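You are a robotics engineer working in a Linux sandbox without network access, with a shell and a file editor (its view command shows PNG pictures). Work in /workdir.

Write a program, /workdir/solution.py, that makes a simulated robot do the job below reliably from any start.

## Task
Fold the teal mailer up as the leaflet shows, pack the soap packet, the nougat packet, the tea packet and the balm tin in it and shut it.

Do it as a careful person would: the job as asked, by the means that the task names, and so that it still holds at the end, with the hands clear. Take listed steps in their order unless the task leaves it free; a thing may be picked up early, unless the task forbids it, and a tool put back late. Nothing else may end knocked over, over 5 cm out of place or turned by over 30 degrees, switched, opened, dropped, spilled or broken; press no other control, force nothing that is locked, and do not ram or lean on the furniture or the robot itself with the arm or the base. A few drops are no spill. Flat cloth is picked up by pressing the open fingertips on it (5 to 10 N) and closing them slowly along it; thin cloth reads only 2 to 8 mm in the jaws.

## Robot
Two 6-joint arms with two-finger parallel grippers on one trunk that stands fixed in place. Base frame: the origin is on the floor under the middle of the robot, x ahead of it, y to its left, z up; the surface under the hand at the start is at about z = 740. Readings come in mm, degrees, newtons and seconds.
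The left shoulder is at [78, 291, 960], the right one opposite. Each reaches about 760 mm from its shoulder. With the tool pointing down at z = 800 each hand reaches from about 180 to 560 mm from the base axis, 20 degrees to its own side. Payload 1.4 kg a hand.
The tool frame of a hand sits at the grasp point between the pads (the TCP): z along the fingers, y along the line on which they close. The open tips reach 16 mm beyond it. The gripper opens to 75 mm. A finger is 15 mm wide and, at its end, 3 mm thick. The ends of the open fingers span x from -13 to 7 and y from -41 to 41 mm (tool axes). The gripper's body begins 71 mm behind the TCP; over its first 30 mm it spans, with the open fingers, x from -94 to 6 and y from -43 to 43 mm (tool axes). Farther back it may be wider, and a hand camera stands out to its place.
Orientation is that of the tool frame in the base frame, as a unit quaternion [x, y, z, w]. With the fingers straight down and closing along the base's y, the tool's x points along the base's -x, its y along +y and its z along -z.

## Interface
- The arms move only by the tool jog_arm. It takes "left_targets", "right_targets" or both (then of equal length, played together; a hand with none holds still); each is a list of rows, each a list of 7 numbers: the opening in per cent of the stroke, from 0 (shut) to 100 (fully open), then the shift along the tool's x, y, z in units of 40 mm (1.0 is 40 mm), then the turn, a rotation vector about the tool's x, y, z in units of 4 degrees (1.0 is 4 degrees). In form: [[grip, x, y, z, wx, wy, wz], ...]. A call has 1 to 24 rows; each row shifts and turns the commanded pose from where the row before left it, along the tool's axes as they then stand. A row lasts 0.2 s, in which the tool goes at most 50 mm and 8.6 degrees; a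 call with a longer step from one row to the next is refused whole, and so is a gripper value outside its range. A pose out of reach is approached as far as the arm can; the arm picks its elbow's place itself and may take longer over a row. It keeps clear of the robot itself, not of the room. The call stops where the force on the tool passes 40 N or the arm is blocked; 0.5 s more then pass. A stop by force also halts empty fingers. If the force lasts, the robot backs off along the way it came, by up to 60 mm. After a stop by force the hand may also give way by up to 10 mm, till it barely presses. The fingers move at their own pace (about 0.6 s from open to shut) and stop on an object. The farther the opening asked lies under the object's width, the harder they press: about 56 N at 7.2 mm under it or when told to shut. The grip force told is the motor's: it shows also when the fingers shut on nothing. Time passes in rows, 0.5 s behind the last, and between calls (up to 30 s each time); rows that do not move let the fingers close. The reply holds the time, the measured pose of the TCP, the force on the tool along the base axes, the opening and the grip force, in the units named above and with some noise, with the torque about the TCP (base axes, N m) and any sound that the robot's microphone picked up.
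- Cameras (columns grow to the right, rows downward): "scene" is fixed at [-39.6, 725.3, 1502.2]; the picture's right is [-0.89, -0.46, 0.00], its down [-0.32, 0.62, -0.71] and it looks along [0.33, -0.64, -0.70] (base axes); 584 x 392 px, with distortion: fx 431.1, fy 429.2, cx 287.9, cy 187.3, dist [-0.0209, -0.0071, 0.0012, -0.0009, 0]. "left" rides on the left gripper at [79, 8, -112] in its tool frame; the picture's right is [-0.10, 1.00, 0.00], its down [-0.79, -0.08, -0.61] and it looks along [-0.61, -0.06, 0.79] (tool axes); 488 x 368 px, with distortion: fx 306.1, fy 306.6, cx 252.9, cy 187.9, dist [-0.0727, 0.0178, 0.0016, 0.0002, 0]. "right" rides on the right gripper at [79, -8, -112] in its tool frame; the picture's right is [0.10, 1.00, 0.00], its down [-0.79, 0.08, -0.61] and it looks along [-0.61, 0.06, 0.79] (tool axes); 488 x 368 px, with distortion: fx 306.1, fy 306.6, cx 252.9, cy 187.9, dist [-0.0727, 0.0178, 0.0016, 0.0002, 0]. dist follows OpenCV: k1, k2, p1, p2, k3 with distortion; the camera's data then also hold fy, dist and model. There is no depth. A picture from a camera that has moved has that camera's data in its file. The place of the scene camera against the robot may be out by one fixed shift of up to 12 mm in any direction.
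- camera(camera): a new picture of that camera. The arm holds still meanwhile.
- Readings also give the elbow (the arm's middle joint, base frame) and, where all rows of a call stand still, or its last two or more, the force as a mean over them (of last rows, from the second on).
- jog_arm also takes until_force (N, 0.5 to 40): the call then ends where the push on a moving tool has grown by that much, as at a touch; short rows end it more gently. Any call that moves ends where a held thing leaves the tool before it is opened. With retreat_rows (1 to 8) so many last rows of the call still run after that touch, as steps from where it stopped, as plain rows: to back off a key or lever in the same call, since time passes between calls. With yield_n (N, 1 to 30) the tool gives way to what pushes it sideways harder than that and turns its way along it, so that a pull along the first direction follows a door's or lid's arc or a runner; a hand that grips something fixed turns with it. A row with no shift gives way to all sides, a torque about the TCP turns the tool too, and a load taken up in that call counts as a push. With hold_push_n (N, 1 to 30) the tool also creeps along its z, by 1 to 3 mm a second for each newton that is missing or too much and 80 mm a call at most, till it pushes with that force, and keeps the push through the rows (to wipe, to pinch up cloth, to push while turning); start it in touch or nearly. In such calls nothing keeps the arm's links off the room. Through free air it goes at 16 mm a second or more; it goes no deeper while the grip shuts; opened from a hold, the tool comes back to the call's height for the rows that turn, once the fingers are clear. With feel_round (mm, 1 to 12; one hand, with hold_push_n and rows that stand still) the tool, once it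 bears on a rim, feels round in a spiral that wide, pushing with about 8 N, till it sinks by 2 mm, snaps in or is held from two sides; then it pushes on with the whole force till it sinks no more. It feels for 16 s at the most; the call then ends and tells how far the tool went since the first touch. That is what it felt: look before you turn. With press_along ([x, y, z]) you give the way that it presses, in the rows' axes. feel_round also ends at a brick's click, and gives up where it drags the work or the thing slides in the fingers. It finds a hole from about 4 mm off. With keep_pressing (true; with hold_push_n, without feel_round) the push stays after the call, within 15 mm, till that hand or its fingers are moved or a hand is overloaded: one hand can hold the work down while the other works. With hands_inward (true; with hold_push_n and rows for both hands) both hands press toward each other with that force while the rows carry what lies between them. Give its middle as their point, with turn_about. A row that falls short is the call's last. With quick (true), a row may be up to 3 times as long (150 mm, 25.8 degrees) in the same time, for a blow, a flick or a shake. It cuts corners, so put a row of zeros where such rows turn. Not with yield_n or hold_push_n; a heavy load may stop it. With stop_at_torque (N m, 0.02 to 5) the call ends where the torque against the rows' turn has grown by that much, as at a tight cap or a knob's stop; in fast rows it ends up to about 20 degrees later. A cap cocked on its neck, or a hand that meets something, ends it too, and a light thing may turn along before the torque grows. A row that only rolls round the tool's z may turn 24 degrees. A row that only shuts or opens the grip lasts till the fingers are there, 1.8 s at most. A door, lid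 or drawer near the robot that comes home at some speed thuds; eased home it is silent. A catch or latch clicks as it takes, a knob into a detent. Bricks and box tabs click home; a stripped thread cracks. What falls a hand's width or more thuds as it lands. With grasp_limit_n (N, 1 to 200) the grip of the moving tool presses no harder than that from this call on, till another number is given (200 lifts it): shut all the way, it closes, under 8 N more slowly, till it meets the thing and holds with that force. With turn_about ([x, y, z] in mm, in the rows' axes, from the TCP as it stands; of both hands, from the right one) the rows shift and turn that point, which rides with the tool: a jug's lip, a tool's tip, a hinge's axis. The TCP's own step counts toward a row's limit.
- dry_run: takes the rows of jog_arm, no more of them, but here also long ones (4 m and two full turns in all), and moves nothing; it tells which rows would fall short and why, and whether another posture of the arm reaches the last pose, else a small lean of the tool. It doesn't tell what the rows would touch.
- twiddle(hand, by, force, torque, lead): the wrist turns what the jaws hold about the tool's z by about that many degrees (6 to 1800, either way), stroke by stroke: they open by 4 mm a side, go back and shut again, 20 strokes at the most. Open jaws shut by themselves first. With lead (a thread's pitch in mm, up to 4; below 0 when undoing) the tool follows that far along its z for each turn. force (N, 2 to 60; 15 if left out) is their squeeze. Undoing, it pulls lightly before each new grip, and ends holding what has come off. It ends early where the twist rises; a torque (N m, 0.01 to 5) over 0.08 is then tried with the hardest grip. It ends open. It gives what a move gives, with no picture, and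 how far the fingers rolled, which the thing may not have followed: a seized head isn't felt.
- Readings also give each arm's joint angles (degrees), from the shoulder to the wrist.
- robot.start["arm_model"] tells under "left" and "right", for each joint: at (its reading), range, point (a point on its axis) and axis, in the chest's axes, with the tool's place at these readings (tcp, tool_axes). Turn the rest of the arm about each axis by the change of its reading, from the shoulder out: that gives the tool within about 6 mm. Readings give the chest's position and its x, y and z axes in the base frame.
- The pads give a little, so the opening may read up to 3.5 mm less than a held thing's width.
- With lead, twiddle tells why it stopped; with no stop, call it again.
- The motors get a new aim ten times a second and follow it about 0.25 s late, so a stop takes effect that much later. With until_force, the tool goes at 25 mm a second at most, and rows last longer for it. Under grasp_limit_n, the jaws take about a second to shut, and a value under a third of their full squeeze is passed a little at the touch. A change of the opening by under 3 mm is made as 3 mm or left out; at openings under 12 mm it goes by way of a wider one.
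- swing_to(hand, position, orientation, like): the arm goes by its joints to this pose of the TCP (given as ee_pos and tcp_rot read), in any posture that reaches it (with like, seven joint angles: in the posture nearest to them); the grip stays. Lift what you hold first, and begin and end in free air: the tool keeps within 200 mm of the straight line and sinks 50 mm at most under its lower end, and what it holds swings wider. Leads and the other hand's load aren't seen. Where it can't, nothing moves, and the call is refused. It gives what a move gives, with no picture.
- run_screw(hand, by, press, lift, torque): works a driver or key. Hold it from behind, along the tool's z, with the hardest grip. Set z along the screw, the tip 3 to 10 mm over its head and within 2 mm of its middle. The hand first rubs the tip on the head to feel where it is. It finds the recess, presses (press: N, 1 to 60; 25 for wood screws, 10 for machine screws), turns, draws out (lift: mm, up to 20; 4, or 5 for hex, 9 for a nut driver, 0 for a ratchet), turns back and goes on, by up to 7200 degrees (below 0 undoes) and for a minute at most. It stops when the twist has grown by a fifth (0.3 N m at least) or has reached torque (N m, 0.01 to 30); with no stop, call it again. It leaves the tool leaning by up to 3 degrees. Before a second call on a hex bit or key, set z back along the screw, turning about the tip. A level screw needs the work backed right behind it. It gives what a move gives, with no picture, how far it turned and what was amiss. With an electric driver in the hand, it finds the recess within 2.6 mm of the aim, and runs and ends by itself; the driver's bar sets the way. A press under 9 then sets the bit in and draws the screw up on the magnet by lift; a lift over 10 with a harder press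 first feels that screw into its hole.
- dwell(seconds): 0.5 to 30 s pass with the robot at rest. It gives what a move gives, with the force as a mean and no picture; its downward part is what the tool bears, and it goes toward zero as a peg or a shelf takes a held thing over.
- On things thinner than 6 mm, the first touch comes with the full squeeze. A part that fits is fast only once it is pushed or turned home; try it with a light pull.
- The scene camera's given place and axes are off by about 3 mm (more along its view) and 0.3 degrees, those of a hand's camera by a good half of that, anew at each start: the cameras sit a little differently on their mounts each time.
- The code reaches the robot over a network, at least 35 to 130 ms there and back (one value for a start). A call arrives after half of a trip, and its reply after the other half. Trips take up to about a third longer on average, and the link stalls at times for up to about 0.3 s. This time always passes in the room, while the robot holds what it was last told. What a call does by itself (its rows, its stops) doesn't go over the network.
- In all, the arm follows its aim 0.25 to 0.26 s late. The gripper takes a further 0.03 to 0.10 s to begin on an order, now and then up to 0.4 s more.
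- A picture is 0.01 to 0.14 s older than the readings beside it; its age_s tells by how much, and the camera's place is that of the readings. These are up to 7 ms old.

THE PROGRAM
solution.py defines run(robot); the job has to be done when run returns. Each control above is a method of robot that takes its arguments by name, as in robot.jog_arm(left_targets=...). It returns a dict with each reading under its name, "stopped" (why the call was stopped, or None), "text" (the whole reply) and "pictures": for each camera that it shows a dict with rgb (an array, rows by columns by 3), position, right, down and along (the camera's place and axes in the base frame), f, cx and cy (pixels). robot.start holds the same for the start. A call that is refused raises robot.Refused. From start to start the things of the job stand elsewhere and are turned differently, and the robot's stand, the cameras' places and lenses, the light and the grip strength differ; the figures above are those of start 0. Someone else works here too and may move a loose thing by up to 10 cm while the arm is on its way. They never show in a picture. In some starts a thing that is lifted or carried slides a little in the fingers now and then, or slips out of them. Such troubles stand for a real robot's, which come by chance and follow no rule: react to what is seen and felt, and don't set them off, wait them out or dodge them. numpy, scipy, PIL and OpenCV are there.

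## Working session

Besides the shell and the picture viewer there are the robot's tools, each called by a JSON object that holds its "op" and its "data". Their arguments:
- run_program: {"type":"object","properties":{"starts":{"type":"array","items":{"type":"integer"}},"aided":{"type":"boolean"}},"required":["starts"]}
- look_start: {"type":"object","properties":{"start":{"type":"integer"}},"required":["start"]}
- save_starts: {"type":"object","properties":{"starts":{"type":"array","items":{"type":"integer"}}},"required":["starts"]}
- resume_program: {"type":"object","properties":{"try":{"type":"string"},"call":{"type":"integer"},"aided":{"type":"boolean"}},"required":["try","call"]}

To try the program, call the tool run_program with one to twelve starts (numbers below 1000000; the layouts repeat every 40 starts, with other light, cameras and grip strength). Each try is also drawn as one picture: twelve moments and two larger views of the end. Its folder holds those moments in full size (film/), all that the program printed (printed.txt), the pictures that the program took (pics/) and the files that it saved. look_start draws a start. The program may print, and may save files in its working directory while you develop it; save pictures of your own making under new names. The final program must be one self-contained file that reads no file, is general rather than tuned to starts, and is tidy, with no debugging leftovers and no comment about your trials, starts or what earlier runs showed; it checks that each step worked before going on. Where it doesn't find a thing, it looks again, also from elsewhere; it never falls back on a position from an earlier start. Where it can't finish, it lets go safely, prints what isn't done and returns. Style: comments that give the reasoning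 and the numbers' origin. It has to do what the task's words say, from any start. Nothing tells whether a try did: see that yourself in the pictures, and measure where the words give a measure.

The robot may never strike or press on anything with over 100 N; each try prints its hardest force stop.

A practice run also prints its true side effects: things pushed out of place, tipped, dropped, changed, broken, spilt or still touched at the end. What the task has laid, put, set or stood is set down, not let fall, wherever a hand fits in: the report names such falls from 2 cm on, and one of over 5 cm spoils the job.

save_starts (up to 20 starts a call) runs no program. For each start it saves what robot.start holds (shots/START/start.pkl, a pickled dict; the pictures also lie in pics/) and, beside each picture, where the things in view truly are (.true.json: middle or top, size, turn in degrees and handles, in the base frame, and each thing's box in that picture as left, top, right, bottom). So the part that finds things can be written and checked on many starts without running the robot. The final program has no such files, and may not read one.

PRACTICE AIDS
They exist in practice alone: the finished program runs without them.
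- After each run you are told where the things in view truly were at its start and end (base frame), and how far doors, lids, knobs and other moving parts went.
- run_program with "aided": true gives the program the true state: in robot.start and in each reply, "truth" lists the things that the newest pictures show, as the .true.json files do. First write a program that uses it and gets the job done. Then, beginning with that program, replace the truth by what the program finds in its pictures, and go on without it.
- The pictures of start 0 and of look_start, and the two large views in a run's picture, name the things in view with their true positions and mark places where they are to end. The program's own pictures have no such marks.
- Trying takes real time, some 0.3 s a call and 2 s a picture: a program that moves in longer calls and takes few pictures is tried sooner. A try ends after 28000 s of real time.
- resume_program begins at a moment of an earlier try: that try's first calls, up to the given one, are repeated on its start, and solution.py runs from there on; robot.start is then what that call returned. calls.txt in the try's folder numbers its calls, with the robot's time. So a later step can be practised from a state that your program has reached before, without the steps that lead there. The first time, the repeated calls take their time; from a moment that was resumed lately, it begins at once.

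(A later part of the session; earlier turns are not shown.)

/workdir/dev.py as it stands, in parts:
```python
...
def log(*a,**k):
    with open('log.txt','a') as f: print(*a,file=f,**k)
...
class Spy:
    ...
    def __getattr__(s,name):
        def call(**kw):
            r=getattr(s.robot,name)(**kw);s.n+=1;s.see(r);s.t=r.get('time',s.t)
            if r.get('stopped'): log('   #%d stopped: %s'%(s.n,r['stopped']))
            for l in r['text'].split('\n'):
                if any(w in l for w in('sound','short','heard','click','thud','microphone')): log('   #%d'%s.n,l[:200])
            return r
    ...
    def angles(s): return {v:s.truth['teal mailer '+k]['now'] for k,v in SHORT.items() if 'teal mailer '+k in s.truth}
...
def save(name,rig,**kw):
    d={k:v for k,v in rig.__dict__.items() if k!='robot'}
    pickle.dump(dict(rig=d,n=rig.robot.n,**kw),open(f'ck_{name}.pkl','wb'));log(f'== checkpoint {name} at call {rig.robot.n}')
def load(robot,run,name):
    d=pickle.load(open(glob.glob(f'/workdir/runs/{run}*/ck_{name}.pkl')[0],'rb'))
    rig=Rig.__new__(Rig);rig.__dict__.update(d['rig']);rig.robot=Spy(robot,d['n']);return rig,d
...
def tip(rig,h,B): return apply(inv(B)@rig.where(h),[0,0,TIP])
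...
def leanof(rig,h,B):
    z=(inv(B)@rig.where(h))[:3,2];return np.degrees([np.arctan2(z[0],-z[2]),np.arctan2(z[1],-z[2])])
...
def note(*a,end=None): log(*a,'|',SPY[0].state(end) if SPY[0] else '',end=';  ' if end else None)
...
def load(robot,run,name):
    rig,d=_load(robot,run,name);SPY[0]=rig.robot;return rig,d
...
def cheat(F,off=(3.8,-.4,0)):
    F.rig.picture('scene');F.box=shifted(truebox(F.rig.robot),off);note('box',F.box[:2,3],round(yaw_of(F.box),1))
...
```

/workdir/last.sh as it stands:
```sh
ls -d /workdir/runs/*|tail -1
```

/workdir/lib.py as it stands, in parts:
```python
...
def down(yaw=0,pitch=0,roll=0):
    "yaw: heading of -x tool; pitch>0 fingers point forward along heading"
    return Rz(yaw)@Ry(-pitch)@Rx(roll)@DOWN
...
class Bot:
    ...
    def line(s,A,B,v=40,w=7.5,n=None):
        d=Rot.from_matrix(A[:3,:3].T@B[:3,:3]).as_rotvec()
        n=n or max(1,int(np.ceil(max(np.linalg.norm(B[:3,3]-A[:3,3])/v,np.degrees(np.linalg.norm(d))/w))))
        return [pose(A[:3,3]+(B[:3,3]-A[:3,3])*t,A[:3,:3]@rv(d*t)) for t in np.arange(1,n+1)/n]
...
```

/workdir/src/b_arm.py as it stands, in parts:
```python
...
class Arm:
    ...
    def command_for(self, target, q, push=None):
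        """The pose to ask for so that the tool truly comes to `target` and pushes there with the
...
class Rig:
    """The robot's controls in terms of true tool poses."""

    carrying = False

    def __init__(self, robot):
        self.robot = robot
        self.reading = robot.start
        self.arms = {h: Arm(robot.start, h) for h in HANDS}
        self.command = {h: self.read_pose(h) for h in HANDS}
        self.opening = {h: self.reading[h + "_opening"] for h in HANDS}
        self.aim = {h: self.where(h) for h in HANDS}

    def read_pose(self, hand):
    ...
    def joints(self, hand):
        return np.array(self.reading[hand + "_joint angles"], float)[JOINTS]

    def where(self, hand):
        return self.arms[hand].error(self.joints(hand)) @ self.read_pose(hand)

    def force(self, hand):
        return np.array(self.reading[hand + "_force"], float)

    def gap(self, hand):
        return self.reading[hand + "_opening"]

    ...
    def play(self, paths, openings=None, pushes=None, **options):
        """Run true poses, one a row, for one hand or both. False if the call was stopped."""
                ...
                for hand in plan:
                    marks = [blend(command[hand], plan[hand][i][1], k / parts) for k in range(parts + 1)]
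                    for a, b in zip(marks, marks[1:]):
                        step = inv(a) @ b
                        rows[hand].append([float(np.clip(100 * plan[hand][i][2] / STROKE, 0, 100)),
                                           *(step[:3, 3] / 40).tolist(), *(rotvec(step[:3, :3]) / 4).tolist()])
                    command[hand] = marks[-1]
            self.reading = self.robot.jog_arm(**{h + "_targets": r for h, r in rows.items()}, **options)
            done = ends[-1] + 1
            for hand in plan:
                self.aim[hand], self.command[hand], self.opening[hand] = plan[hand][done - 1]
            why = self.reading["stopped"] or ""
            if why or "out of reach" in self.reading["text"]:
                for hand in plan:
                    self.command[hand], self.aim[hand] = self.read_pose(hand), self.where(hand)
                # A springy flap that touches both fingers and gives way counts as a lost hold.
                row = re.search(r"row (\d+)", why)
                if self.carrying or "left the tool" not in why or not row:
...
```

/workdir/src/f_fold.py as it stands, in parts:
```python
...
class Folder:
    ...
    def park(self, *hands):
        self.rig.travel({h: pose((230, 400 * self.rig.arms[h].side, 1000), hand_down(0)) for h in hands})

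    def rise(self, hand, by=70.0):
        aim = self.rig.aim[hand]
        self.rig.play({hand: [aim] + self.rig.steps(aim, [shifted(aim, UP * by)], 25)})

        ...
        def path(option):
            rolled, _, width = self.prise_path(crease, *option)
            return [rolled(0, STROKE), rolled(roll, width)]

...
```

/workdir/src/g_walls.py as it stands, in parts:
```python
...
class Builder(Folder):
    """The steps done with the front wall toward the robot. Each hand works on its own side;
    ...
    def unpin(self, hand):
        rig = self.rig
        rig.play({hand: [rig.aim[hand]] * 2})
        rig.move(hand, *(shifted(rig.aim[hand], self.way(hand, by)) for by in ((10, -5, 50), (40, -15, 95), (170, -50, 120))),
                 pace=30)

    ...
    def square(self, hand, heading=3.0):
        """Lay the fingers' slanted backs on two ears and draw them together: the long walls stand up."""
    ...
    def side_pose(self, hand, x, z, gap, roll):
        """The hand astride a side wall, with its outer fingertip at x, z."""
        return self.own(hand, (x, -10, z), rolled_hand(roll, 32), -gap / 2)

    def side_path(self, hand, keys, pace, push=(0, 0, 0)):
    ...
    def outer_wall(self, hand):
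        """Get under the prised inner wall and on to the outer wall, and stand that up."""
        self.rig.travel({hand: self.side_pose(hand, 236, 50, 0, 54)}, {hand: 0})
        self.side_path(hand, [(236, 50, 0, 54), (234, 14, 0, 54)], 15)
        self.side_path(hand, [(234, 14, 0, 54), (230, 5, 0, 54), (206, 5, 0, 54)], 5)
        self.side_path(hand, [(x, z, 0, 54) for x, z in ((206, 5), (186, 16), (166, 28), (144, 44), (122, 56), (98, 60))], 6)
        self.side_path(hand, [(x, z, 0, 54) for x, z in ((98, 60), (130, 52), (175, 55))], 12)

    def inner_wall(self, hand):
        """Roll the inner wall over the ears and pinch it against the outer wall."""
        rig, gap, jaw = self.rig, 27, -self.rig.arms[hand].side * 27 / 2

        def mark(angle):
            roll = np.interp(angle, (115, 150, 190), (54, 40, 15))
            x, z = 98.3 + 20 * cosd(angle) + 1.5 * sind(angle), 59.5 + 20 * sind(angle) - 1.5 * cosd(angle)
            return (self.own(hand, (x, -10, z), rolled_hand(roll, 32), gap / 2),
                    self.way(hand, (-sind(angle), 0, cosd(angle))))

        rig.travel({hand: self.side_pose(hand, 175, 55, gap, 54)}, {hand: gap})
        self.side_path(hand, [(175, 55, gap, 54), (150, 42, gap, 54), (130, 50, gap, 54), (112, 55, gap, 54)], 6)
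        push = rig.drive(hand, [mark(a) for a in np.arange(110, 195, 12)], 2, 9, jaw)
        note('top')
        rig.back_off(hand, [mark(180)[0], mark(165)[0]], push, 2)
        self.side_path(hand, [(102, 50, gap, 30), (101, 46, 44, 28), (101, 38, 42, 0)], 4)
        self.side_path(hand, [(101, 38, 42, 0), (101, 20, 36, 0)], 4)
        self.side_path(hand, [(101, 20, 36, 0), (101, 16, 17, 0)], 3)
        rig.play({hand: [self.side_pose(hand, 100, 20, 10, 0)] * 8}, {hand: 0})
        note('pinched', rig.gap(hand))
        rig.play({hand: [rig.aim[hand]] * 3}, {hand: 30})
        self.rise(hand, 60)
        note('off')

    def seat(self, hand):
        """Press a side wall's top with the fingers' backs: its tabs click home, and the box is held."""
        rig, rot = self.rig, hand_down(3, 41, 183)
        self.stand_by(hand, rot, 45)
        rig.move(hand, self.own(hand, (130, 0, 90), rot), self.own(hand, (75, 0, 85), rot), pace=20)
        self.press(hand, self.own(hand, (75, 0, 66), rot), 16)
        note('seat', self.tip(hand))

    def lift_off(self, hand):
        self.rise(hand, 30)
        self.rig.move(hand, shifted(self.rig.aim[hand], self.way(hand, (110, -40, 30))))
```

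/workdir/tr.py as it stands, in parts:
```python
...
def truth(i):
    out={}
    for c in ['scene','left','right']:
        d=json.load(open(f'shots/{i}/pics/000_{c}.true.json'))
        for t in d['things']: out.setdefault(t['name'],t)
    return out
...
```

{"op": "resume_program", "data": {"try": "052_start8", "call": 236, "aided": true}}

```text
start 8: the program ran to its end; ended at 433 s after 15 calls; force stops 0; side effects: welcome mailer right inner is still touched; picture: runs/054_start8/film.png
truly, at the start (base frame, mm): teal mailer middle [376.0, -87.0, 741.0], turned -10.0 degrees; soap packet middle [225.0, 265.0, 751.0], turned -72.0 degrees; teal mailer inside top [376.0, -83.0, 743.0], turned -10.0 degrees; nougat packet middle [215.0, 170.0, 750.0], turned 69.0 degrees; tea packet middle [242.0, -246.0, 751.0], turned 179.0 degrees; balm tin middle [375.0, -298.0, 751.0], turned 119.0 degrees; teal mailer left lid wing middle [299.0, 100.0, 741.0], turned to 0.0 degrees (shut 90.0, open 0.0); teal mailer lid middle [405.0, 80.0, 741.0], turned to -0.0 degrees (shut 90.0, open 0.0); teal mailer left back ear middle [273.0, 17.0, 741.0], turned to 0.0 degrees (shut 90.0, open 0.0); teal mailer tuck flap middle [419.0, 159.0, 741.0], turned to -0.0 degrees (shut 90.0, open 0.0); teal mailer back wall middle [391.0, -2.0, 741.0], turned to -0.0 degrees (shut 90.0, open 0.0); teal mailer left outer wall middle [250.0, -64.0, 741.0], turned to -0.0 degrees (shut 90.0, open 0.0); teal mailer left front ear middle [243.0, -148.0, 741.0], turned to -0.0 degrees (shut 90.0, open 0.0); teal mailer left wall top middle [218.0, -59.0, 741.0], turned to 0.0 degrees (shut 90.0, open 0.0); teal mailer front wall middle [361.0, -171.0, 741.0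], turned to 0.0 degrees (shut 90.0, open 0.0); teal mailer left inner wall middle [187.0, -53.0, 741.0], turned to 0.0 degrees (shut 90.0, open 0.0)
truly, at the end (base frame, mm): teal mailer middle [434.0, -4.0, 741.0], turned -92.0 degrees; soap packet middle [225.0, 265.0, 751.0], turned -72.0 degrees; teal mailer inside top [438.0, -4.0, 743.0], turned -92.0 degrees; nougat packet middle [215.0, 170.0, 750.0], turned 69.0 degrees; tea packet middle [242.0, -246.0, 751.0], turned 179.0 degrees; teal mailer right inner wall middle [430.0, -109.0, 798.0], turned to 78.1 degrees (shut 90.0, open 0.0); teal mailer right back ear middle [463.0, -101.0, 770.0], turned to 87.0 degrees (shut 90.0, open 0.0); teal mailer right wall top middle [429.0, -138.0, 791.0], turned to 42.6 degrees (shut 90.0, open 0.0); teal mailer right front ear middle [399.0, -99.0, 769.0], turned to 87.0 degrees (shut 90.0, open 0.0); teal mailer right outer wall middle [430.0, -120.0, 765.0], turned to 52.3 degrees (shut 90.0, open 0.0); teal mailer right lid wing middle [490.0, -114.0, 855.0], turned to 0.0 degrees (shut 90.0, open 0.0); teal mailer lid middle [494.0, -6.0, 854.0], turned to -0.9 degrees (shut 90.0, open 0.0); teal mailer back wall middle [491.0, -6.0, 771.0], turned to 88.6 degrees (shut 90.0, open 0.0); teal mailer front wall middle [377.0, -2.0, 770.0], turned to 90.3 degrees (shut 90.0, open 0.0); teal mailer left inner wall middle [440.0, 185.0, 752.0], turned to 19.4 degrees (shut 90.0, open 0.0); teal mailer left lid wing middle [497.0, 102.0, 855.0], turned to 0.1 degrees (shut 90.0, open 0.0)
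truly, parts that move: teal mailer left lid wing turns from 90 (shut) to 0 (open) degrees: 0 at the start, 0 to 0.1 on the way, 0.1 at the end; teal mailer lid turns from 90 (shut) to 0 (open) degrees: -0 at the start, -0.9 to -0 on the way, -0.9 at the end; teal mailer left back ear turns from 90 (shut) to 0 (open) degrees: 0 at the start, 0 to 70.7 on the way, 59.1 at the end; teal mailer tuck flap turns from 90 (shut) to 0 (open) degrees: -0 at the start, -0 to -0 on the way, -0 at the end; teal mailer back wall turns from 90 (shut) to 0 (open) degrees: -0 at the start, -0 to 88.6 on the way, 88.6 at the end; teal mailer left outer wall turns from 90 (shut) to 0 (open) degrees: -0 at the start, -0 to 3.2 on the way, 0.5 at the end; teal mailer left front ear turns from 90 (shut) to 0 (open) degrees: -0 at the start, -0 to 73.8 on the way, 64.3 at the end; teal mailer left wall top turns from 90 (shut) to 0 (open) degrees: 0 at the start, 0 to 1.1 on the way, 1.1 at the end
```

```bash
cd /workdir && cat $(sh last.sh)/log.txt | cut -c1-200
```

```text
4 12.5 45.5 [-4.4 33.8] [0.6 0.1 1.5] | #237 F=90 lfe=73 rfe=90 lbe=70 li=19 ro=89 rt=72 ri=101 x=437 yaw=-91
8 11.3 39.9 [-6.6 33.8] [4.6 4.8 2.8] | #238 lbe=68 rt=70 ri=108
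12 12.9 47.5 [-9.9 34.4] [2.7 6.7 1.8] | #239 lfe=72 rt=66 x=435
6 10.5 35.6 [-5.3 34. ] [-3.9 -0.8  1.8] | #240 lfe=70 lbe=66 rt=70 y=-2
0 8.6 46.8 [-0.2 33.4] [-1.  -1.1  0.9] | #241 ri=109
-4 8.6 47.0 [ 3.6 33.1] [-2.  -5.1  3.4] | #242 rt=72
0 8.6 46.2 [ 1.2 32.9] [1.4 0.4 1.8] | #243 
off | #245 lfe=68 lbe=62 lo=3 ro=76 rt=52 ri=63 y=-4 tilt=3
seat [78.5  0.2 60.2] | #248 lfe=63 lbe=57 lo=0 ro=52 rt=43 ri=78 tilt=0
box [437.4  -4.3] -92.1 | #251 B=89 rfe=87 rbe=87
== checkpoint seat at call 251
wall 35
```

```bash
cd /workdir && cat > solution.py <<'E'
import sys; sys.path.insert(0,'/workdir')
from dev import *
@guarded
def run(robot):
    rig,d=load(robot,'051','ears');spy=rig.robot;F=Builder(rig);F.box=d['B'];h=RIGHT;spy.n=241
    rig.reading=robot.start
    for a in HANDS: rig.aim[a]=rig.where(a)
    rig.aim[h]=F.side_pose(h,100,22,10,0);rig.command[h]=rig.arms[h].command_for(rig.aim[h],rig.joints(h))[0];rig.opening[h]=0
    def rep(l): a=spy.angles();log(l,rig.gap(h),rig.reading['right_grasp_force'],F.tip(h),rig.force(h),a.get('ro'),a.get('rt'),a.get('ri'))
    rep('0')
    for lim in (12,8,5,3):
        rig.play({h:[rig.aim[h]]*4},grasp_limit_n=lim);rep(f'lim {lim}')
    for lim,z,f in ((5,22,5),(8,20,10),(12,18,15),(18,16,22)):
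        rig.play({h:[F.side_pose(h,100,z,10,0)]*4},pushes={h:[(0,0,-f*s) for s in(.5,.7,.9,1)]},grasp_limit_n=lim);rep(f'lim {lim} f {f}')
    rig.play({h:[F.side_pose(h,100,22,10,0)]*3});rep('unload')
    rig.play({h: [rig.aim[h]] * 3}, {h: 30},grasp_limit_n=200);rep('open');F.rise(h,60);note('off')
E
```

```text
(no output)
```

{"op": "resume_program", "data": {"try": "054_start8", "call": 241, "aided": true}}

```text
start 8: the program ran to its end; ended at 432 s after 11 calls; force stops 0; side effects: welcome mailer left front ear is still touched; welcome mailer left back ear is still touched; picture: runs/055_start8/film.png
truly, at the start (base frame, mm): teal mailer middle [376.0, -87.0, 741.0], turned -10.0 degrees; soap packet middle [225.0, 265.0, 751.0], turned -72.0 degrees; teal mailer inside top [376.0, -83.0, 743.0], turned -10.0 degrees; nougat packet middle [215.0, 170.0, 750.0], turned 69.0 degrees; tea packet middle [242.0, -246.0, 751.0], turned 179.0 degrees; balm tin middle [375.0, -298.0, 751.0], turned 119.0 degrees; teal mailer left lid wing middle [299.0, 100.0, 741.0], turned to 0.0 degrees (shut 90.0, open 0.0); teal mailer lid middle [405.0, 80.0, 741.0], turned to -0.0 degrees (shut 90.0, open 0.0); teal mailer left back ear middle [273.0, 17.0, 741.0], turned to 0.0 degrees (shut 90.0, open 0.0); teal mailer tuck flap middle [419.0, 159.0, 741.0], turned to -0.0 degrees (shut 90.0, open 0.0); teal mailer back wall middle [391.0, -2.0, 741.0], turned to -0.0 degrees (shut 90.0, open 0.0); teal mailer left outer wall middle [250.0, -64.0, 741.0], turned to -0.0 degrees (shut 90.0, open 0.0); teal mailer left front ear middle [243.0, -148.0, 741.0], turned to -0.0 degrees (shut 90.0, open 0.0); teal mailer left wall top middle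 [218.0, -59.0, 741.0], turned to 0.0 degrees (shut 90.0, open 0.0); teal mailer front wall middle [361.0, -171.0, 741.0], turned to 0.0 degrees (shut 90.0, open 0.0); teal mailer left inner wall middle [187.0, -53.0, 741.0], turned to 0.0 degrees (shut 90.0, open 0.0)
truly, at the end (base frame, mm): teal mailer middle [434.0, -3.0, 744.0], turned -91.0 degrees; soap packet middle [225.0, 265.0, 751.0], turned -72.0 degrees; teal mailer inside top [438.0, -3.0, 745.0], turned -91.0 degrees; nougat packet middle [215.0, 170.0, 750.0], turned 69.0 degrees; tea packet middle [242.0, -246.0, 751.0], turned 179.0 degrees; teal mailer right wall top middle [432.0, -97.0, 804.0], turned to 80.2 degrees (shut 90.0, open 0.0); teal mailer left back ear middle [473.0, 103.0, 770.0], turned to 64.0 degrees (shut 90.0, open 0.0); teal mailer left front ear middle [404.0, 103.0, 769.0], turned to 68.6 degrees (shut 90.0, open 0.0); teal mailer right inner wall middle [432.0, -93.0, 776.0], turned to 99.0 degrees (shut 90.0, open 0.0); teal mailer right outer wall middle [432.0, -100.0, 775.0], turned to 89.6 degrees (shut 90.0, open 0.0); teal mailer right front ear middle [401.0, -96.0, 773.0], turned to 89.5 degrees (shut 90.0, open 0.0); teal mailer left outer wall middle [438.0, 125.0, 742.0], turned to 1.2 degrees (shut 90.0, open 0.0); teal mailer left lid wing middle [501.0, 106.0, 855.0], turned to 0.1 degrees (shut 90.0, open 0.0); teal mailer left wall top middle [438.0, 157.0, 742.0], turned to 1.1 degrees (shut 90.0, open 0.0); teal mailer right lid wing middle [495.0, -110.0, 859.0], turned to 0.0 degrees (shut 90.0, open 0.0); teal mailer left inner wall middle [439.0, 187.0, 752.0], turned to 19.4 degrees (shut 90.0, open 0.0)
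truly, parts that move: teal mailer left lid wing turns from 90 (shut) to 0 (open) degrees: 0 at the start, 0 to 0.1 on the way, 0.1 at the end; teal mailer lid turns from 90 (shut) to 0 (open) degrees: -0 at the start, -0 to -0 on the way, -0 at the end; teal mailer left back ear turns from 90 (shut) to 0 (open) degrees: 0 at the start, 0 to 70.7 on the way, 64 at the end; teal mailer tuck flap turns from 90 (shut) to 0 (open) degrees: -0 at the start, -0 to -0 on the way, -0 at the end; teal mailer back wall turns from 90 (shut) to 0 (open) degrees: -0 at the start, -0 to -0 on the way, -0 at the end; teal mailer left outer wall turns from 90 (shut) to 0 (open) degrees: -0 at the start, -0 to 1.2 on the way, 1.2 at the end; teal mailer left front ear turns from 90 (shut) to 0 (open) degrees: -0 at the start, -0 to 73.8 on the way, 68.6 at the end; teal mailer left wall top turns from 90 (shut) to 0 (open) degrees: 0 at the start, 0 to 1.1 on the way, 1.1 at the end
```

```bash
cd /workdir && cat $(sh last.sh)/log.txt | cut -c1-200
```

```text
0 8.6 47.0 [96.  -4.8 27.7] [-1.1 -1.7  2.3] 90.0 70.9 109.2
lim 12 9.0 12.4 [96.  -4.9 27.8] [-0.1  0.1  0.8] 90.0 70.9 109.2
lim 8 9.0 10.6 [96.  -4.9 27.8] [ 0.7 -0.5  0.3] 90.0 70.9 109.2
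lim 5 9.4 5.9 [96.  -4.9 27.8] [0.4 0.4 1.6] 90.0 70.9 109.2
lim 3 9.4 6.3 [96.  -4.9 27.8] [ 0.  -1.2  1.4] 90.0 70.9 109.2
lim 5 f 5 9.4 6.7 [96.4 -5.4 26.5] [-2.1  0.   5.2] 89.8 74.7 105.5
   #247 heard: click, click
lim 8 f 10 9.4 7.2 [96.  -6.5 21.6] [-1.1 -2.6  9.4] 89.7 80.4 100.0
lim 12 f 15 9.8 11.2 [96.6 -8.  17.8] [ 1.8  1.2 12.8] 89.9 80.4 100.0
lim 18 f 22 9.4 14.8 [ 98.1 -11.3   9.4] [ 1.8 -0.3 16.8] 89.9 80.5 99.9
unload 9.0 14.1 [96.  -5.9 17.7] [ 1.7 -0.1 -3.2] 89.7 80.4 99.9
open 30.0 0.1 [95.5 -7.6 19.9] [ 1.8  1.  -0.6] 89.6 80.2 99.0
off | #252 lfe=69 rfe=90 lbe=64 li=19 ro=90 rt=80 ri=99 x=434 y=-3 yaw=-91
wall 28
```

```bash
cd /workdir && python - <<'E'
s=open('src/g_walls.py').read()
a=s.index("        rig.play({hand: [self.side_pose(hand, 100, 20, 10, 0)] * 8}");b=s.index("    def seat(")
s=s[:a]+'''        clicks = rig.clicks
        for _ in range(3):
            # The tabs jam on the floor unless the inner finger lifts them, which a small roll does.
            rig.play({hand: [self.side_pose(hand, 100, 22, 10, roll) for roll in (0, 0, 0, 3, 6, 8, 8, 8, 5, 2, 0, 0)]},
                     {hand: 0}, grasp_limit_n=200)
            note('pinched', rig.gap(hand))
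            if rig.gap(hand) > 11:
                continue
            # A light pinch sliding down the wall draws the tabs into their slots.
            rig.play({hand: [rig.aim[hand]] * 3}, grasp_limit_n=8)
            rig.play({hand: [self.side_pose(hand, 100, z, 10, 0) for z in np.linspace(22, 17, 8)]},
                     pushes={hand: [(0, 0, -f) for f in np.linspace(3, 13, 8)]})
            note('slid', self.tip(hand))
            rig.play({hand: [self.side_pose(hand, 100, 22, 10, 0)] * 2})
            if rig.clicks > clicks:
                break
        rig.play({hand: [rig.aim[hand]] * 3}, {hand: 30}, grasp_limit_n=200)
        self.rise(hand, 60)
        note('off')
        return rig.clicks - clicks

'''+s[b:]
open('src/g_walls.py','w').write(s)
s=open('src/b_arm.py').read()
s=s.replace("    carrying = False\n","    carrying = False\n    clicks = 0\n")
s=s.replace("""            done = ends[-1] + 1
""","""            self.clicks += sum(line.count("click") for line in self.reading["text"].splitlines() if "heard" in line)
            done = ends[-1] + 1
""")
open('src/b_arm.py','w').write(s)
s=open('dev.py').read()
s=s.replace("if any(w in l for w in('sound','short','heard','click','thud','microphone'))","if any(w in l for w in('short','heard'))")
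open('dev.py','w').write(s)
E
cat > solution.py <<'E'
import sys; sys.path.insert(0,'/workdir')
from dev import *
@guarded
def run(robot):
    rig,d=load(robot,'051','ears');spy=rig.robot;F=Builder(rig);F.box=d['B']
    F.outer_wall(RIGHT);F.unpin(LEFT);F.square(LEFT);assert F.inner_wall(RIGHT);F.seat(RIGHT);F.lift_off(LEFT);cheat(F);save('seat',rig,B=F.box)
    F.outer_wall(LEFT);assert F.inner_wall(LEFT);F.seat(LEFT);F.lift_off(LEFT);F.lift_off(RIGHT);F.park(*HANDS);cheat(F);save('side2',rig,B=F.box)
E
```

```text
(no output)
```

{"op": "resume_program", "data": {"try": "051_start8", "call": 208, "aided": true}}

```text
start 8: the program ran to its end; ended at 435 s after 41 calls; force stops 0; side effects: welcome mailer right side is still touched; welcome mailer right inner is still touched; welcome mailer left front ear is still touched; welcome mailer left back ear is still touched; picture: runs/056_start8/film.png
truly, at the start (base frame, mm): teal mailer middle [376.0, -87.0, 741.0], turned -10.0 degrees; soap packet middle [225.0, 265.0, 751.0], turned -72.0 degrees; teal mailer inside top [376.0, -83.0, 743.0], turned -10.0 degrees; nougat packet middle [215.0, 170.0, 750.0], turned 69.0 degrees; tea packet middle [242.0, -246.0, 751.0], turned 179.0 degrees; balm tin middle [375.0, -298.0, 751.0], turned 119.0 degrees; teal mailer left lid wing middle [299.0, 100.0, 741.0], turned to 0.0 degrees (shut 90.0, open 0.0); teal mailer lid middle [405.0, 80.0, 741.0], turned to -0.0 degrees (shut 90.0, open 0.0); teal mailer left back ear middle [273.0, 17.0, 741.0], turned to 0.0 degrees (shut 90.0, open 0.0); teal mailer tuck flap middle [419.0, 159.0, 741.0], turned to -0.0 degrees (shut 90.0, open 0.0); teal mailer back wall middle [391.0, -2.0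, 741.0], turned to -0.0 degrees (shut 90.0, open 0.0); teal mailer left outer wall middle [250.0, -64.0, 741.0], turned to -0.0 degrees (shut 90.0, open 0.0); teal mailer left front ear middle [243.0, -148.0, 741.0], turned to -0.0 degrees (shut 90.0, open 0.0); teal mailer left wall top middle [218.0, -59.0, 741.0], turned to 0.0 degrees (shut 90.0, open 0.0); teal mailer front wall middle [361.0, -171.0, 741.0], turned to 0.0 degrees (shut 90.0, open 0.0); teal mailer left inner wall middle [187.0, -53.0, 741.0], turned to 0.0 degrees (shut 90.0, open 0.0)
truly, at the end (base frame, mm): teal mailer middle [429.0, -13.0, 751.0], turned -91.0 degrees; soap packet middle [225.0, 265.0, 751.0], turned -72.0 degrees; teal mailer inside top [433.0, -13.0, 753.0], turned -91.0 degrees; nougat packet middle [215.0, 170.0, 750.0], turned 69.0 degrees; tea packet middle [242.0, -246.0, 751.0], turned 179.0 degrees; balm tin middle [381.0, -278.0, 751.0], turned 118.0 degrees; teal mailer right wall top middle [427.0, -110.0, 822.0], turned to 50.1 degrees (shut 90.0, open 0.0); teal mailer right inner wall middle [427.0, -83.0, 809.0], turned to 72.8 degrees (shut 90.0, open 0.0); teal mailer right outer wall middle [427.0, -112.0, 791.0], turned to 83.0 degrees (shut 90.0, open 0.0); teal mailer right front ear middle [395.0, -105.0, 789.0], turned to 89.0 degrees (shut 90.0, open 0.0); teal mailer left back ear middle [471.0, 99.0, 768.0], turned to 47.8 degrees (shut 90.0, open 0.0); teal mailer left front ear middle [397.0, 97.0, 768.0], turned to 60.0 degrees (shut 90.0, open 0.0); teal mailer left outer wall middle [432.0, 113.0, 741.0], turned to 5.8 degrees (shut 90.0, open 0.0); teal mailer right back ear middle [460.0, -106.0, 790.0], turned to 88.7 degrees (shut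 90.0, open 0.0); teal mailer left wall top middle [433.0, 146.0, 742.0], turned to 1.0 degrees (shut 90.0, open 0.0); teal mailer left lid wing middle [494.0, 104.0, 854.0], turned to 0.1 degrees (shut 90.0, open 0.0)
truly, parts that move: teal mailer left lid wing turns from 90 (shut) to 0 (open) degrees: 0 at the start, 0 to 0.1 on the way, 0.1 at the end; teal mailer lid turns from 90 (shut) to 0 (open) degrees: -0 at the start, -0.3 to -0 on the way, -0.3 at the end; teal mailer left back ear turns from 90 (shut) to 0 (open) degrees: 0 at the start, 0 to 73.9 on the way, 47.8 at the end; teal mailer tuck flap turns from 90 (shut) to 0 (open) degrees: -0 at the start, -0 to -0 on the way, -0 at the end; teal mailer back wall turns from 90 (shut) to 0 (open) degrees: -0 at the start, -0 to 76.1 on the way, 74.1 at the end; teal mailer left outer wall turns from 90 (shut) to 0 (open) degrees: -0 at the start, -0 to 5.8 on the way, 5.8 at the end; teal mailer left front ear turns from 90 (shut) to 0 (open) degrees: -0 at the start, -0 to 79.4 on the way, 60 at the end; teal mailer left wall top turns from 90 (shut) to 0 (open) degrees: 0 at the start, 0 to 1.1 on the way, 1 at the end
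```

```bash
cd /workdir && cat $(sh last.sh)/log.txt | cut -c1-170
```

```text
    [234.  14.   0.  54.] [234. -11.  15.] 0.0 | #210 F=74 B=76 lfe=79 rfe=80 lbe=74 ri=20 x=437 yaw=-90
    [206.   5.   0.  54.] [212.  -3.  11.] 0.0 | #211 ri=22
    [98. 60.  0. 54.] [101.  -6.  64.] 0.0 | #212 B=74 rfe=90 rbe=90 ro=90 rt=2 y=2
    [175.  55.   0.  54.] [175. -12.  53.] 0.0 | #213 rfe=80 rbe=73 ro=43
rails [-87.1  -1.7  55.8] | #219 lfe=78
square [-90.   -0.4  47.8] [ 0.1  1.4 12.6] | #220 lfe=73 rfe=86 lbe=71 li=19 ro=35
    [112.  55.  27.  54.] [116. -11.  52.] 26.9 | #222 rfe=89 rbe=89 ro=88
top | #231 rt=70 ri=40
    [101.  38.  42.   0.] [98. -4. 46.] 41.3 | #233 ro=90 rt=78
    [101.  20.  36.   0.] [98.  0. 32.] 35.9 | #234 rt=85 ri=54
    [101.  16.  17.   0.] [98.  0. 28.] 18.3 | #235 rt=82 ri=82
pinched 8.6 | #236 lfe=71 lbe=67 rt=67 ri=113 x=435 y=-3
slid [97.1 -5.6 20.5] | #238 
pinched 8.6 | #240 lfe=66 lbe=55 x=431 y=-10
slid [103.4  -9.4  18.8] | #242 
pinched 8.6 | #244 lfe=60 lbe=46 y=-13
slid [106.4 -11.2  17.3] | #246 x=429
off | #249 lbe=48 lo=6 ro=83 rt=50 ri=73 tilt=6
Traceback (most recent call last):
  File "/workdir/dev.py", line 73, in run
    try: f(robot)
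         ~^^^^^^^
  File "solution.py", line 6, in run
    F.outer_wall(RIGHT);F.unpin(LEFT);F.square(LEFT);assert F.inner_wall(RIGHT);F.seat(RIGHT);F.lift_off(LEFT);cheat(F);save('seat',rig,B=F.box)
                                                            ~~~~~~~~~~~~^^^^^^^
AssertionError

wall 113
```

```bash
cd /workdir && cat > solution.py <<'E'
import sys; sys.path.insert(0,'/workdir')
from dev import *
@guarded
def run(robot):
    rig,d=load(robot,'051','ears');spy=rig.robot;F=Builder(rig);F.box=d['B'];h=RIGHT;spy.n=236
    rig.reading=robot.start
    for a in HANDS: rig.aim[a]=rig.where(a)
    rig.aim[h]=F.side_pose(h,100,22,10,0);rig.command[h]=rig.arms[h].command_for(rig.aim[h],rig.joints(h))[0];rig.opening[h]=0
    def rep(l): a=spy.angles();log(l,rig.gap(h),rig.reading['right_grasp_force'],F.tip(h),rig.force(h),a.get('ro'),a.get('rt'),a.get('ri'),spy.truth['teal mailer']['tilt'],leanof(rig,h,F.box))
    rep('0')
    for lim in (3,):
        rig.play({h:[rig.aim[h]]*4},grasp_limit_n=lim);rep(f'lim {lim}')
    for lim,z,f in ((3,22,3),(3,21,5),(1,20,6),(5,19,8),(8,18,10)):
        rig.play({h:[F.side_pose(h,100,z,10,0)]*3},pushes={h:[(0,0,-f*s) for s in(.8,.9,1)]},grasp_limit_n=lim);rep(f'lim {lim} f {f}')
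    rig.play({h:[F.side_pose(h,100,22,10,0)]*3});rep('unload')
    rig.play({h: [rig.aim[h]] * 3}, {h: 12});rep('12')
E
```

```text
(no output)
```

{"op": "resume_program", "data": {"try": "056_start8", "call": 236, "aided": true}}

```text
start 8: the program ran to its end; ended at 422 s after 8 calls; force stops 0; side effects: welcome mailer right side is still touched; welcome mailer right inner is still touched; welcome mailer left front ear is still touched; welcome mailer left back ear is still touched; picture: runs/057_start8/film.png
truly, at the start (base frame, mm): teal mailer middle [376.0, -87.0, 741.0], turned -10.0 degrees; soap packet middle [225.0, 265.0, 751.0], turned -72.0 degrees; teal mailer inside top [376.0, -83.0, 743.0], turned -10.0 degrees; nougat packet middle [215.0, 170.0, 750.0], turned 69.0 degrees; tea packet middle [242.0, -246.0, 751.0], turned 179.0 degrees; balm tin middle [375.0, -298.0, 751.0], turned 119.0 degrees; teal mailer left lid wing middle [299.0, 100.0, 741.0], turned to 0.0 degrees (shut 90.0, open 0.0); teal mailer lid middle [405.0, 80.0, 741.0], turned to -0.0 degrees (shut 90.0, open 0.0); teal mailer left back ear middle [273.0, 17.0, 741.0], turned to 0.0 degrees (shut 90.0, open 0.0); teal mailer tuck flap middle [419.0, 159.0, 741.0], turned to -0.0 degrees (shut 90.0, open 0.0); teal mailer back wall middle [391.0, -2.0, 741.0], turned to -0.0 degrees (shut 90.0, open 0.0); teal mailer left outer wall middle [250.0, -64.0, 741.0], turned to -0.0 degrees (shut 90.0, open 0.0); teal mailer left front ear middle [243.0, -148.0, 741.0], turned to -0.0 degrees (shut 90.0, open 0.0); teal mailer left wall top middle [218.0, -59.0, 741.0], turned to 0.0 degrees (shut 90.0, open 0.0); teal mailer front wall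 middle [361.0, -171.0, 741.0], turned to 0.0 degrees (shut 90.0, open 0.0); teal mailer left inner wall middle [187.0, -53.0, 741.0], turned to 0.0 degrees (shut 90.0, open 0.0)
truly, at the end (base frame, mm): teal mailer middle [434.0, -3.0, 744.0], turned -91.0 degrees; soap packet middle [225.0, 265.0, 751.0], turned -72.0 degrees; teal mailer inside top [438.0, -3.0, 746.0], turned -91.0 degrees; nougat packet middle [215.0, 170.0, 750.0], turned 69.0 degrees; tea packet middle [242.0, -246.0, 751.0], turned 179.0 degrees; balm tin middle [381.0, -278.0, 751.0], turned 118.0 degrees; teal mailer right outer wall middle [432.0, -101.0, 776.0], turned to 90.0 degrees (shut 90.0, open 0.0); teal mailer right inner wall middle [432.0, -94.0, 779.0], turned to 110.4 degrees (shut 90.0, open 0.0); teal mailer right front ear middle [401.0, -97.0, 774.0], turned to 89.6 degrees (shut 90.0, open 0.0); teal mailer right wall top middle [432.0, -97.0, 806.0], turned to 68.5 degrees (shut 90.0, open 0.0); teal mailer right back ear middle [467.0, -98.0, 777.0], turned to 89.6 degrees (shut 90.0, open 0.0); teal mailer left front ear middle [404.0, 101.0, 768.0], turned to 70.7 degrees (shut 90.0, open 0.0); teal mailer left back ear middle [473.0, 102.0, 771.0], turned to 66.1 degrees (shut 90.0, open 0.0); teal mailer left outer wall middle [436.0, 124.0, 741.0], turned to 1.6 degrees (shut 90.0, open 0.0); teal mailer left lid wing middle [505.0, 107.0, 854.0], turned to 0.1 degrees (shut 90.0, open 0.0); teal mailer left wall top middle [437.0, 156.0, 742.0], turned to 1.0 degrees (shut 90.0, open 0.0)
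truly, parts that move: teal mailer left lid wing turns from 90 (shut) to 0 (open) degrees: 0 at the start, 0 to 0.1 on the way, 0.1 at the end; teal mailer lid turns from 90 (shut) to 0 (open) degrees: -0 at the start, -0.3 to -0 on the way, -0.3 at the end; teal mailer left back ear turns from 90 (shut) to 0 (open) degrees: 0 at the start, 0 to 73.9 on the way, 66.1 at the end; teal mailer tuck flap turns from 90 (shut) to 0 (open) degrees: -0 at the start, -0 to -0 on the way, -0 at the end; teal mailer back wall turns from 90 (shut) to 0 (open) degrees: -0 at the start, -0 to 76.1 on the way, 74.1 at the end; teal mailer left outer wall turns from 90 (shut) to 0 (open) degrees: -0 at the start, -0 to 1.6 on the way, 1.6 at the end; teal mailer left front ear turns from 90 (shut) to 0 (open) degrees: -0 at the start, -0 to 79.4 on the way, 70.7 at the end; teal mailer left wall top turns from 90 (shut) to 0 (open) degrees: 0 at the start, 0 to 1.1 on the way, 1 at the end
```

```bash
cd /workdir && cat $(sh last.sh)/log.txt | cut -c1-200
```

```text
0 8.6 52.9 [96.8 -3.2 28.9] [-0.8 -2.5  2.6] 90.1 67.2 112.7 0 [ 0.3 33.7]
lim 3 9.0 6.0 [96.9 -3.3 28.8] [-0.8 -0.9  1.3] 90.1 67.2 112.7 0 [ 0.3 33.7]
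lim 3 f 3 9.0 6.4 [96.8 -3.7 28.4] [ 1.1 -0.9  3. ] 90.1 67.3 112.7 0 [ 0.5 33.5]
lim 3 f 5 9.0 6.7 [96.7 -4.1 27.8] [-0.3 -1.   6.8] 90.1 67.4 112.6 0 [ 0.5 33.5]
lim 1 f 6 9.4 4.4 [96.8 -4.4 23.5] [ 0.1 -1.1  5.2] 90.1 67.6 112.3 0 [ 0.7 32.9]
lim 5 f 8 9.4 4.8 [96.7 -5.7 20.3] [ 0.3 -0.2  4.8] 90.1 67.8 112.2 0 [ 0.6 33. ]
lim 8 f 10 9.4 4.6 [97.2 -8.5 13.4] [-0.5 -1.   5.4] 90.1 68.1 111.9 0 [ 0.4 32.3]
unload 9.4 5.0 [97.8 -7.3 17.8] [ 0.4  0.3 -2.5] 90.1 68.1 111.9 1 [ 0.7 32.3]
12 10.1 1.8 [97.6 -7.1 20.4] [-0.5 -0.3 -1.9] 90.0 68.5 110.4 2 [ 0.5 32.2]
wall 17
```

```bash
cd /workdir && python - <<'E'
s=open('src/g_walls.py').read()
a=s.index("        note('top')");b=s.index("    def seat(")
s=s[:a]+'''        note('top')
        # Pressing right beside the upper crease bends it as far as the ears allow; its set
        # later helps to push the tabs down.
        gaps = np.r_[np.linspace(gap, 14, 5), [14] * 6]
        pushes = [(*self.way(hand, (-2, 0, -f)), jaw / 2) for f in np.r_[np.linspace(3, 5, 5), 8, 11, 14, 16, 16, 16]]
        rig.play({hand: [self.side_pose(hand, 100, 50, g, roll) for g, roll in zip(gaps, np.r_[np.linspace(20, 35, 5), [35] * 6])]},
                 {hand: gaps}, {hand: pushes})
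        note('set', self.tip(hand, jaw / 2))
        rig.play({hand: [self.side_pose(hand, 101, 50, 14, 35)] * 3}, pushes={hand: [np.array(pushes[-1][:3]) * s for s in (0.6, 0.3, 0)]})
        self.side_path(hand, [(101, 50, 14, 35), (102, 50, gap, 30), (101, 46, 44, 28), (101, 38, 42, 0)], 4)
        self.side_path(hand, [(101, 38, 42, 0), (101, 16, 36, 0)], 4, (0, 0, -3))
        self.side_path(hand, [(101, 16, 36, 0), (101, 14, 20, 0)], 3, (0, 0, -3))
        clicks = rig.clicks
        for _ in range(3):
            # The tabs jam on the floor unless the inner finger lifts them, which a small roll does.
            for roll in (0, 4, 8):
                rig.play({hand: [self.side_pose(hand, 100, 18, 10, roll)] * (3 if roll else 6)}, {hand: 0}, grasp_limit_n=200)
                note('pinched', roll, rig.gap(hand), self.tip(hand))
                if rig.gap(hand) < 12.5:
                    break
            rig.play({hand: [self.side_pose(hand, 100, 18, 10, r) for r in (roll / 2, 0, -2, -2, 0)]})
            note('back', rig.gap(hand))
            # A light pinch sliding down the wall draws the tabs into their slots.
            rig.play({hand: [rig.aim[hand]] * 3}, grasp_limit_n=5)
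            note('light', rig.gap(hand))
            rig.play({hand: [self.side_pose(hand, 100, z, 10, 0) for z in np.linspace(18, 14, 6)]},
                     pushes={hand: [(0, 0, -f) for f in np.linspace(3, 9, 6)]})
            note('slid', self.tip(hand))
            rig.play({hand: [self.side_pose(hand, 100, 18, 10, 0)] * 2})
            if rig.clicks > clicks:
                break
        rig.play({hand: [rig.aim[hand]] * 3}, {hand: 30}, grasp_limit_n=200)
        self.rise(hand, 60)
        note('off')
        return rig.clicks - clicks

'''+s[b:]
open('src/g_walls.py','w').write(s)
E
cat > solution.py <<'E'
import sys; sys.path.insert(0,'/workdir')
from dev import *
@guarded
def run(robot):
    rig,d=load(robot,'051','ears');spy=rig.robot;F=Builder(rig);F.box=d['B']
    F.outer_wall(RIGHT);F.unpin(LEFT);F.square(LEFT);save('square',rig,B=F.box);assert F.inner_wall(RIGHT);F.seat(RIGHT);F.lift_off(LEFT);cheat(F);save('seat',rig,B=F.box)
    F.outer_wall(LEFT);assert F.inner_wall(LEFT);F.seat(LEFT);F.lift_off(LEFT);F.lift_off(RIGHT);F.park(*HANDS);cheat(F);save('side2',rig,B=F.box)
E
```

```text
(no output)
```

{"op": "resume_program", "data": {"try": "051_start8", "call": 208, "aided": true}}

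```text
start 8: the program ran to its end; ended at 513 s after 90 calls; force stops 0; side effects: welcome mailer right roll is still touched; picture: runs/058_start8/film.png
truly, at the start (base frame, mm): teal mailer middle [376.0, -87.0, 741.0], turned -10.0 degrees; soap packet middle [225.0, 265.0, 751.0], turned -72.0 degrees; teal mailer inside top [376.0, -83.0, 743.0], turned -10.0 degrees; nougat packet middle [215.0, 170.0, 750.0], turned 69.0 degrees; tea packet middle [242.0, -246.0, 751.0], turned 179.0 degrees; balm tin middle [375.0, -298.0, 751.0], turned 119.0 degrees; teal mailer left lid wing middle [299.0, 100.0, 741.0], turned to 0.0 degrees (shut 90.0, open 0.0); teal mailer lid middle [405.0, 80.0, 741.0], turned to -0.0 degrees (shut 90.0, open 0.0); teal mailer left back ear middle [273.0, 17.0, 741.0], turned to 0.0 degrees (shut 90.0, open 0.0); teal mailer tuck flap middle [419.0, 159.0, 741.0], turned to -0.0 degrees (shut 90.0, open 0.0); teal mailer back wall middle [391.0, -2.0, 741.0], turned to -0.0 degrees (shut 90.0, open 0.0); teal mailer left outer wall middle [250.0, -64.0, 741.0], turned to -0.0 degrees (shut 90.0, open 0.0); teal mailer left front ear middle [243.0, -148.0, 741.0], turned to -0.0 degrees (shut 90.0, open 0.0); teal mailer left wall top middle [218.0, -59.0, 741.0], turned to 0.0 degrees (shut 90.0, open 0.0); teal mailer front wall middle [361.0, -171.0, 741.0], turned to 0.0 degrees (shut 90.0, open 0.0); teal mailer left inner wall middle [187.0, -53.0, 741.0], turned to 0.0 degrees (shut 90.0, open 0.0)
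truly, at the end (base frame, mm): teal mailer middle [434.0, -2.0, 741.0], turned -90.0 degrees; soap packet middle [225.0, 265.0, 751.0], turned -72.0 degrees; teal mailer inside top [438.0, -2.0, 743.0], turned -90.0 degrees; nougat packet middle [215.0, 170.0, 750.0], turned 69.0 degrees; tea packet middle [242.0, -246.0, 751.0], turned 179.0 degrees; balm tin middle [381.0, -279.0, 751.0], turned 118.0 degrees; teal mailer right wall top middle [433.0, -97.0, 799.0], turned to 92.1 degrees (shut 90.0, open 0.0); teal mailer right inner wall middle [433.0, -94.0, 771.0], turned to 88.4 degrees (shut 90.0, open 0.0); teal mailer right outer wall middle [433.0, -101.0, 771.0], turned to 89.6 degrees (shut 90.0, open 0.0); teal mailer right back ear middle [466.0, -97.0, 770.0], turned to 89.5 degrees (shut 90.0, open 0.0); teal mailer right front ear middle [402.0, -97.0, 769.0], turned to 89.5 degrees (shut 90.0, open 0.0); teal mailer left lid wing middle [495.0, 106.0, 855.0], turned to 0.1 degrees (shut 90.0, open 0.0); teal mailer right lid wing middle [494.0, -111.0, 855.0], turned to 0.0 degrees (shut 90.0, open 0.0); teal mailer back wall middle [491.0, -2.0, 771.0], turned to 87.9 degrees (shut 90.0, open 0.0); teal mailer front wall middle [377.0, -2.0, 770.0], turned to 90.2 degrees (shut 90.0, open 0.0); teal mailer lid middle [495.0, -2.0, 854.0], turned to -0.6 degrees (shut 90.0, open 0.0)
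truly, parts that move: teal mailer left lid wing turns from 90 (shut) to 0 (open) degrees: 0 at the start, 0 to 0.1 on the way, 0.1 at the end; teal mailer lid turns from 90 (shut) to 0 (open) degrees: -0 at the start, -0.7 to -0 on the way, -0.6 at the end; teal mailer left back ear turns from 90 (shut) to 0 (open) degrees: 0 at the start, 0 to 73.9 on the way, 61.4 at the end; teal mailer tuck flap turns from 90 (shut) to 0 (open) degrees: -0 at the start, -0 to 10.5 on the way, 10.5 at the end; teal mailer back wall turns from 90 (shut) to 0 (open) degrees: -0 at the start, -0 to 87.9 on the way, 87.9 at the end; teal mailer left outer wall turns from 90 (shut) to 0 (open) degrees: -0 at the start, -0 to 1 on the way, 0.6 at the end; teal mailer left front ear turns from 90 (shut) to 0 (open) degrees: -0 at the start, -0 to 79.4 on the way, 71.2 at the end; teal mailer left wall top turns from 90 (shut) to 0 (open) degrees: 0 at the start, 0 to 1.1 on the way, 0.8 at the end
```

```bash
cd /workdir && cat $(sh last.sh)/log.txt | cut -c1-170 | tail -n +6
```

```text
square [-89.2   0.6  48.1] [ 1.5  1.3 13.2] | #220 lfe=75 rfe=84 lbe=70 li=19 ro=33
== checkpoint square at call 220
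    [112.  55.  27.  54.] [117. -11.  52.] 26.9 | #222 rfe=89 rbe=89 ro=88
top | #231 ro=90 rt=71 ri=41
   #232 stopped: stopped in row 7 (right hand): the held thing left the tool; the commanded pose is now the measured one
set [91.8 -9.4 53.1] | #233 lfe=77 rt=98 ri=51
    [101.  38.  42.   0.] [90. -6. 49.] 44.1 | #235 F=88 rfe=116 rt=69 ri=43 x=439 y=11
    [101.  16.  36.   0.] [100. -19.   9.] 35.9 | #236 rfe=89 lbe=68 ro=89 rt=88 ri=66 x=434 y=1 yaw=-92
   #237 stopped: stopped in row 7 (right hand): the held thing left the tool; the commanded pose is now the measured one
    [101.  14.  20.   0.] [ 95. -15.   8.] 19.1 | #238 rt=78 ri=91 y=6 yaw=-90
pinched 0 8.6 [ 96.3 -13.5  12. ] | #239 lbe=65 rt=71 ri=109 y=-1
back 8.6 | #240 y=-3
light 9.0 | #241 
slid [ 97.9 -17.7   8.1] | #242 
pinched 0 8.6 [ 98.3 -15.3   9.8] | #244 
back 8.6 | #245 x=436
light 9.0 | #246 
slid [ 97.8 -18.7   7.1] | #247 lbe=63 rt=80 ri=101 x=433
pinched 0 8.6 [ 97.  -14.7  10.9] | #249 x=435
back 8.6 | #250 y=-1
light 9.4 | #251 
   #252 heard: click, click
slid [ 98.  -19.2   6.3] | #252 lbe=61 x=432
off | #255 ri=99 x=434
seat [79.9 -0.7 56.3] | #258 rt=90 ri=91
box [437.4  -2.3] -90.2 | #261 B=88
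== checkpoint seat at call 261
    [234.  14.   0.  54.] [-212.   17.   50.] 0.0 | #263 
    [206.   5.   0.  54.] [-182.   20.   46.] 0.0 | #264 
    [98. 60.  0. 54.] [-87.  12. 114.] 0.0 | #265 
    [175.  55.   0.  54.] [-159.   14.  101.] 0.0 | #266 
    [112.  55.  27.  54.] [-101.   14.  111.] 26.9 | #268 
top | #276 
set [-87.9 -24.5  63.7] | #277 lfe=71
    [101.  38.  42.   0.] [-88.  17.  97.] 44.1 | #279 rt=91 ri=89
    [101.  16.  36.   0.] [-85.  11.  64.] 35.1 | #280 
    [101.  14.  20.   0.] [-84.  10.  61.] 19.9 | #281 
pinched 0 0.0 [-76.4  18.3  76.1] | #282 
back 0.0 | #283 
light 0.0 | #284 
slid [-86.2  -8.3  43.2] | #285 
pinched 0 0.0 [-79.6  14.4  75.6] | #287 
back 0.0 | #288 
light 0.0 | #289 
slid [-85.3  -7.4  41.6] | #290 
pinched 0 0.0 [-76.2  18.   72.7] | #292 
back 0.0 | #293 
light 0.0 | #294 
slid [-86.1  -7.5  42. ] | #295 
off | #298 F=90
Traceback (most recent call last):
  File "/workdir/dev.py", line 73, in run
    try: f(robot)
         ~^^^^^^^
  File "solution.py", line 7, in run
    F.outer_wall(LEFT);assert F.inner_wall(LEFT);F.seat(LEFT);F.lift_off(LEFT);F.lift_off(RIGHT);F.park(*HANDS);cheat(F);save('side2',rig,B=F.box)
                              ~~~~~~~~~~~~^^^^^^
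AssertionError

wall 212
```

```bash
cd /workdir && cat > solution.py <<'E'
import sys; sys.path.insert(0,'/workdir')
from dev import *
@guarded
def run(robot):
    rig,d=load(robot,'051','ears');spy=rig.robot;F=Builder(rig);F.box=d['B'];h=RIGHT;spy.n=236
    rig.reading=robot.start
    for a in HANDS: rig.aim[a]=rig.where(a)
    rig.aim[h]=F.side_pose(h,100,22,10,0);rig.command[h]=rig.arms[h].command_for(rig.aim[h],rig.joints(h))[0];rig.opening[h]=0
    def rep(l): a=spy.angles();log(l,rig.gap(h),rig.reading['right_grasp_force'],F.tip(h),rig.force(h),a.get('ro'),a.get('rt'),a.get('ri'),spy.truth['teal mailer']['tilt'],leanof(rig,h,F.box))
    rig.play({h:[F.side_pose(h,100,26,10,3)]*3},grasp_limit_n=18);rep('lim')
    for f in (8,14,18,21,24,27,30):
        rig.play({h:[F.side_pose(h,100,26,10,3)]*2},pushes={h:[(0,0,-f+1.5),(0,0,-f)]});rep(f'f {f}')
        if rig.clicks or F.tip(h)[2]<10: break
    rig.play({h:[F.side_pose(h,100,22,10,0)]*3});rep('unload')
E
```

```text
(no output)
```

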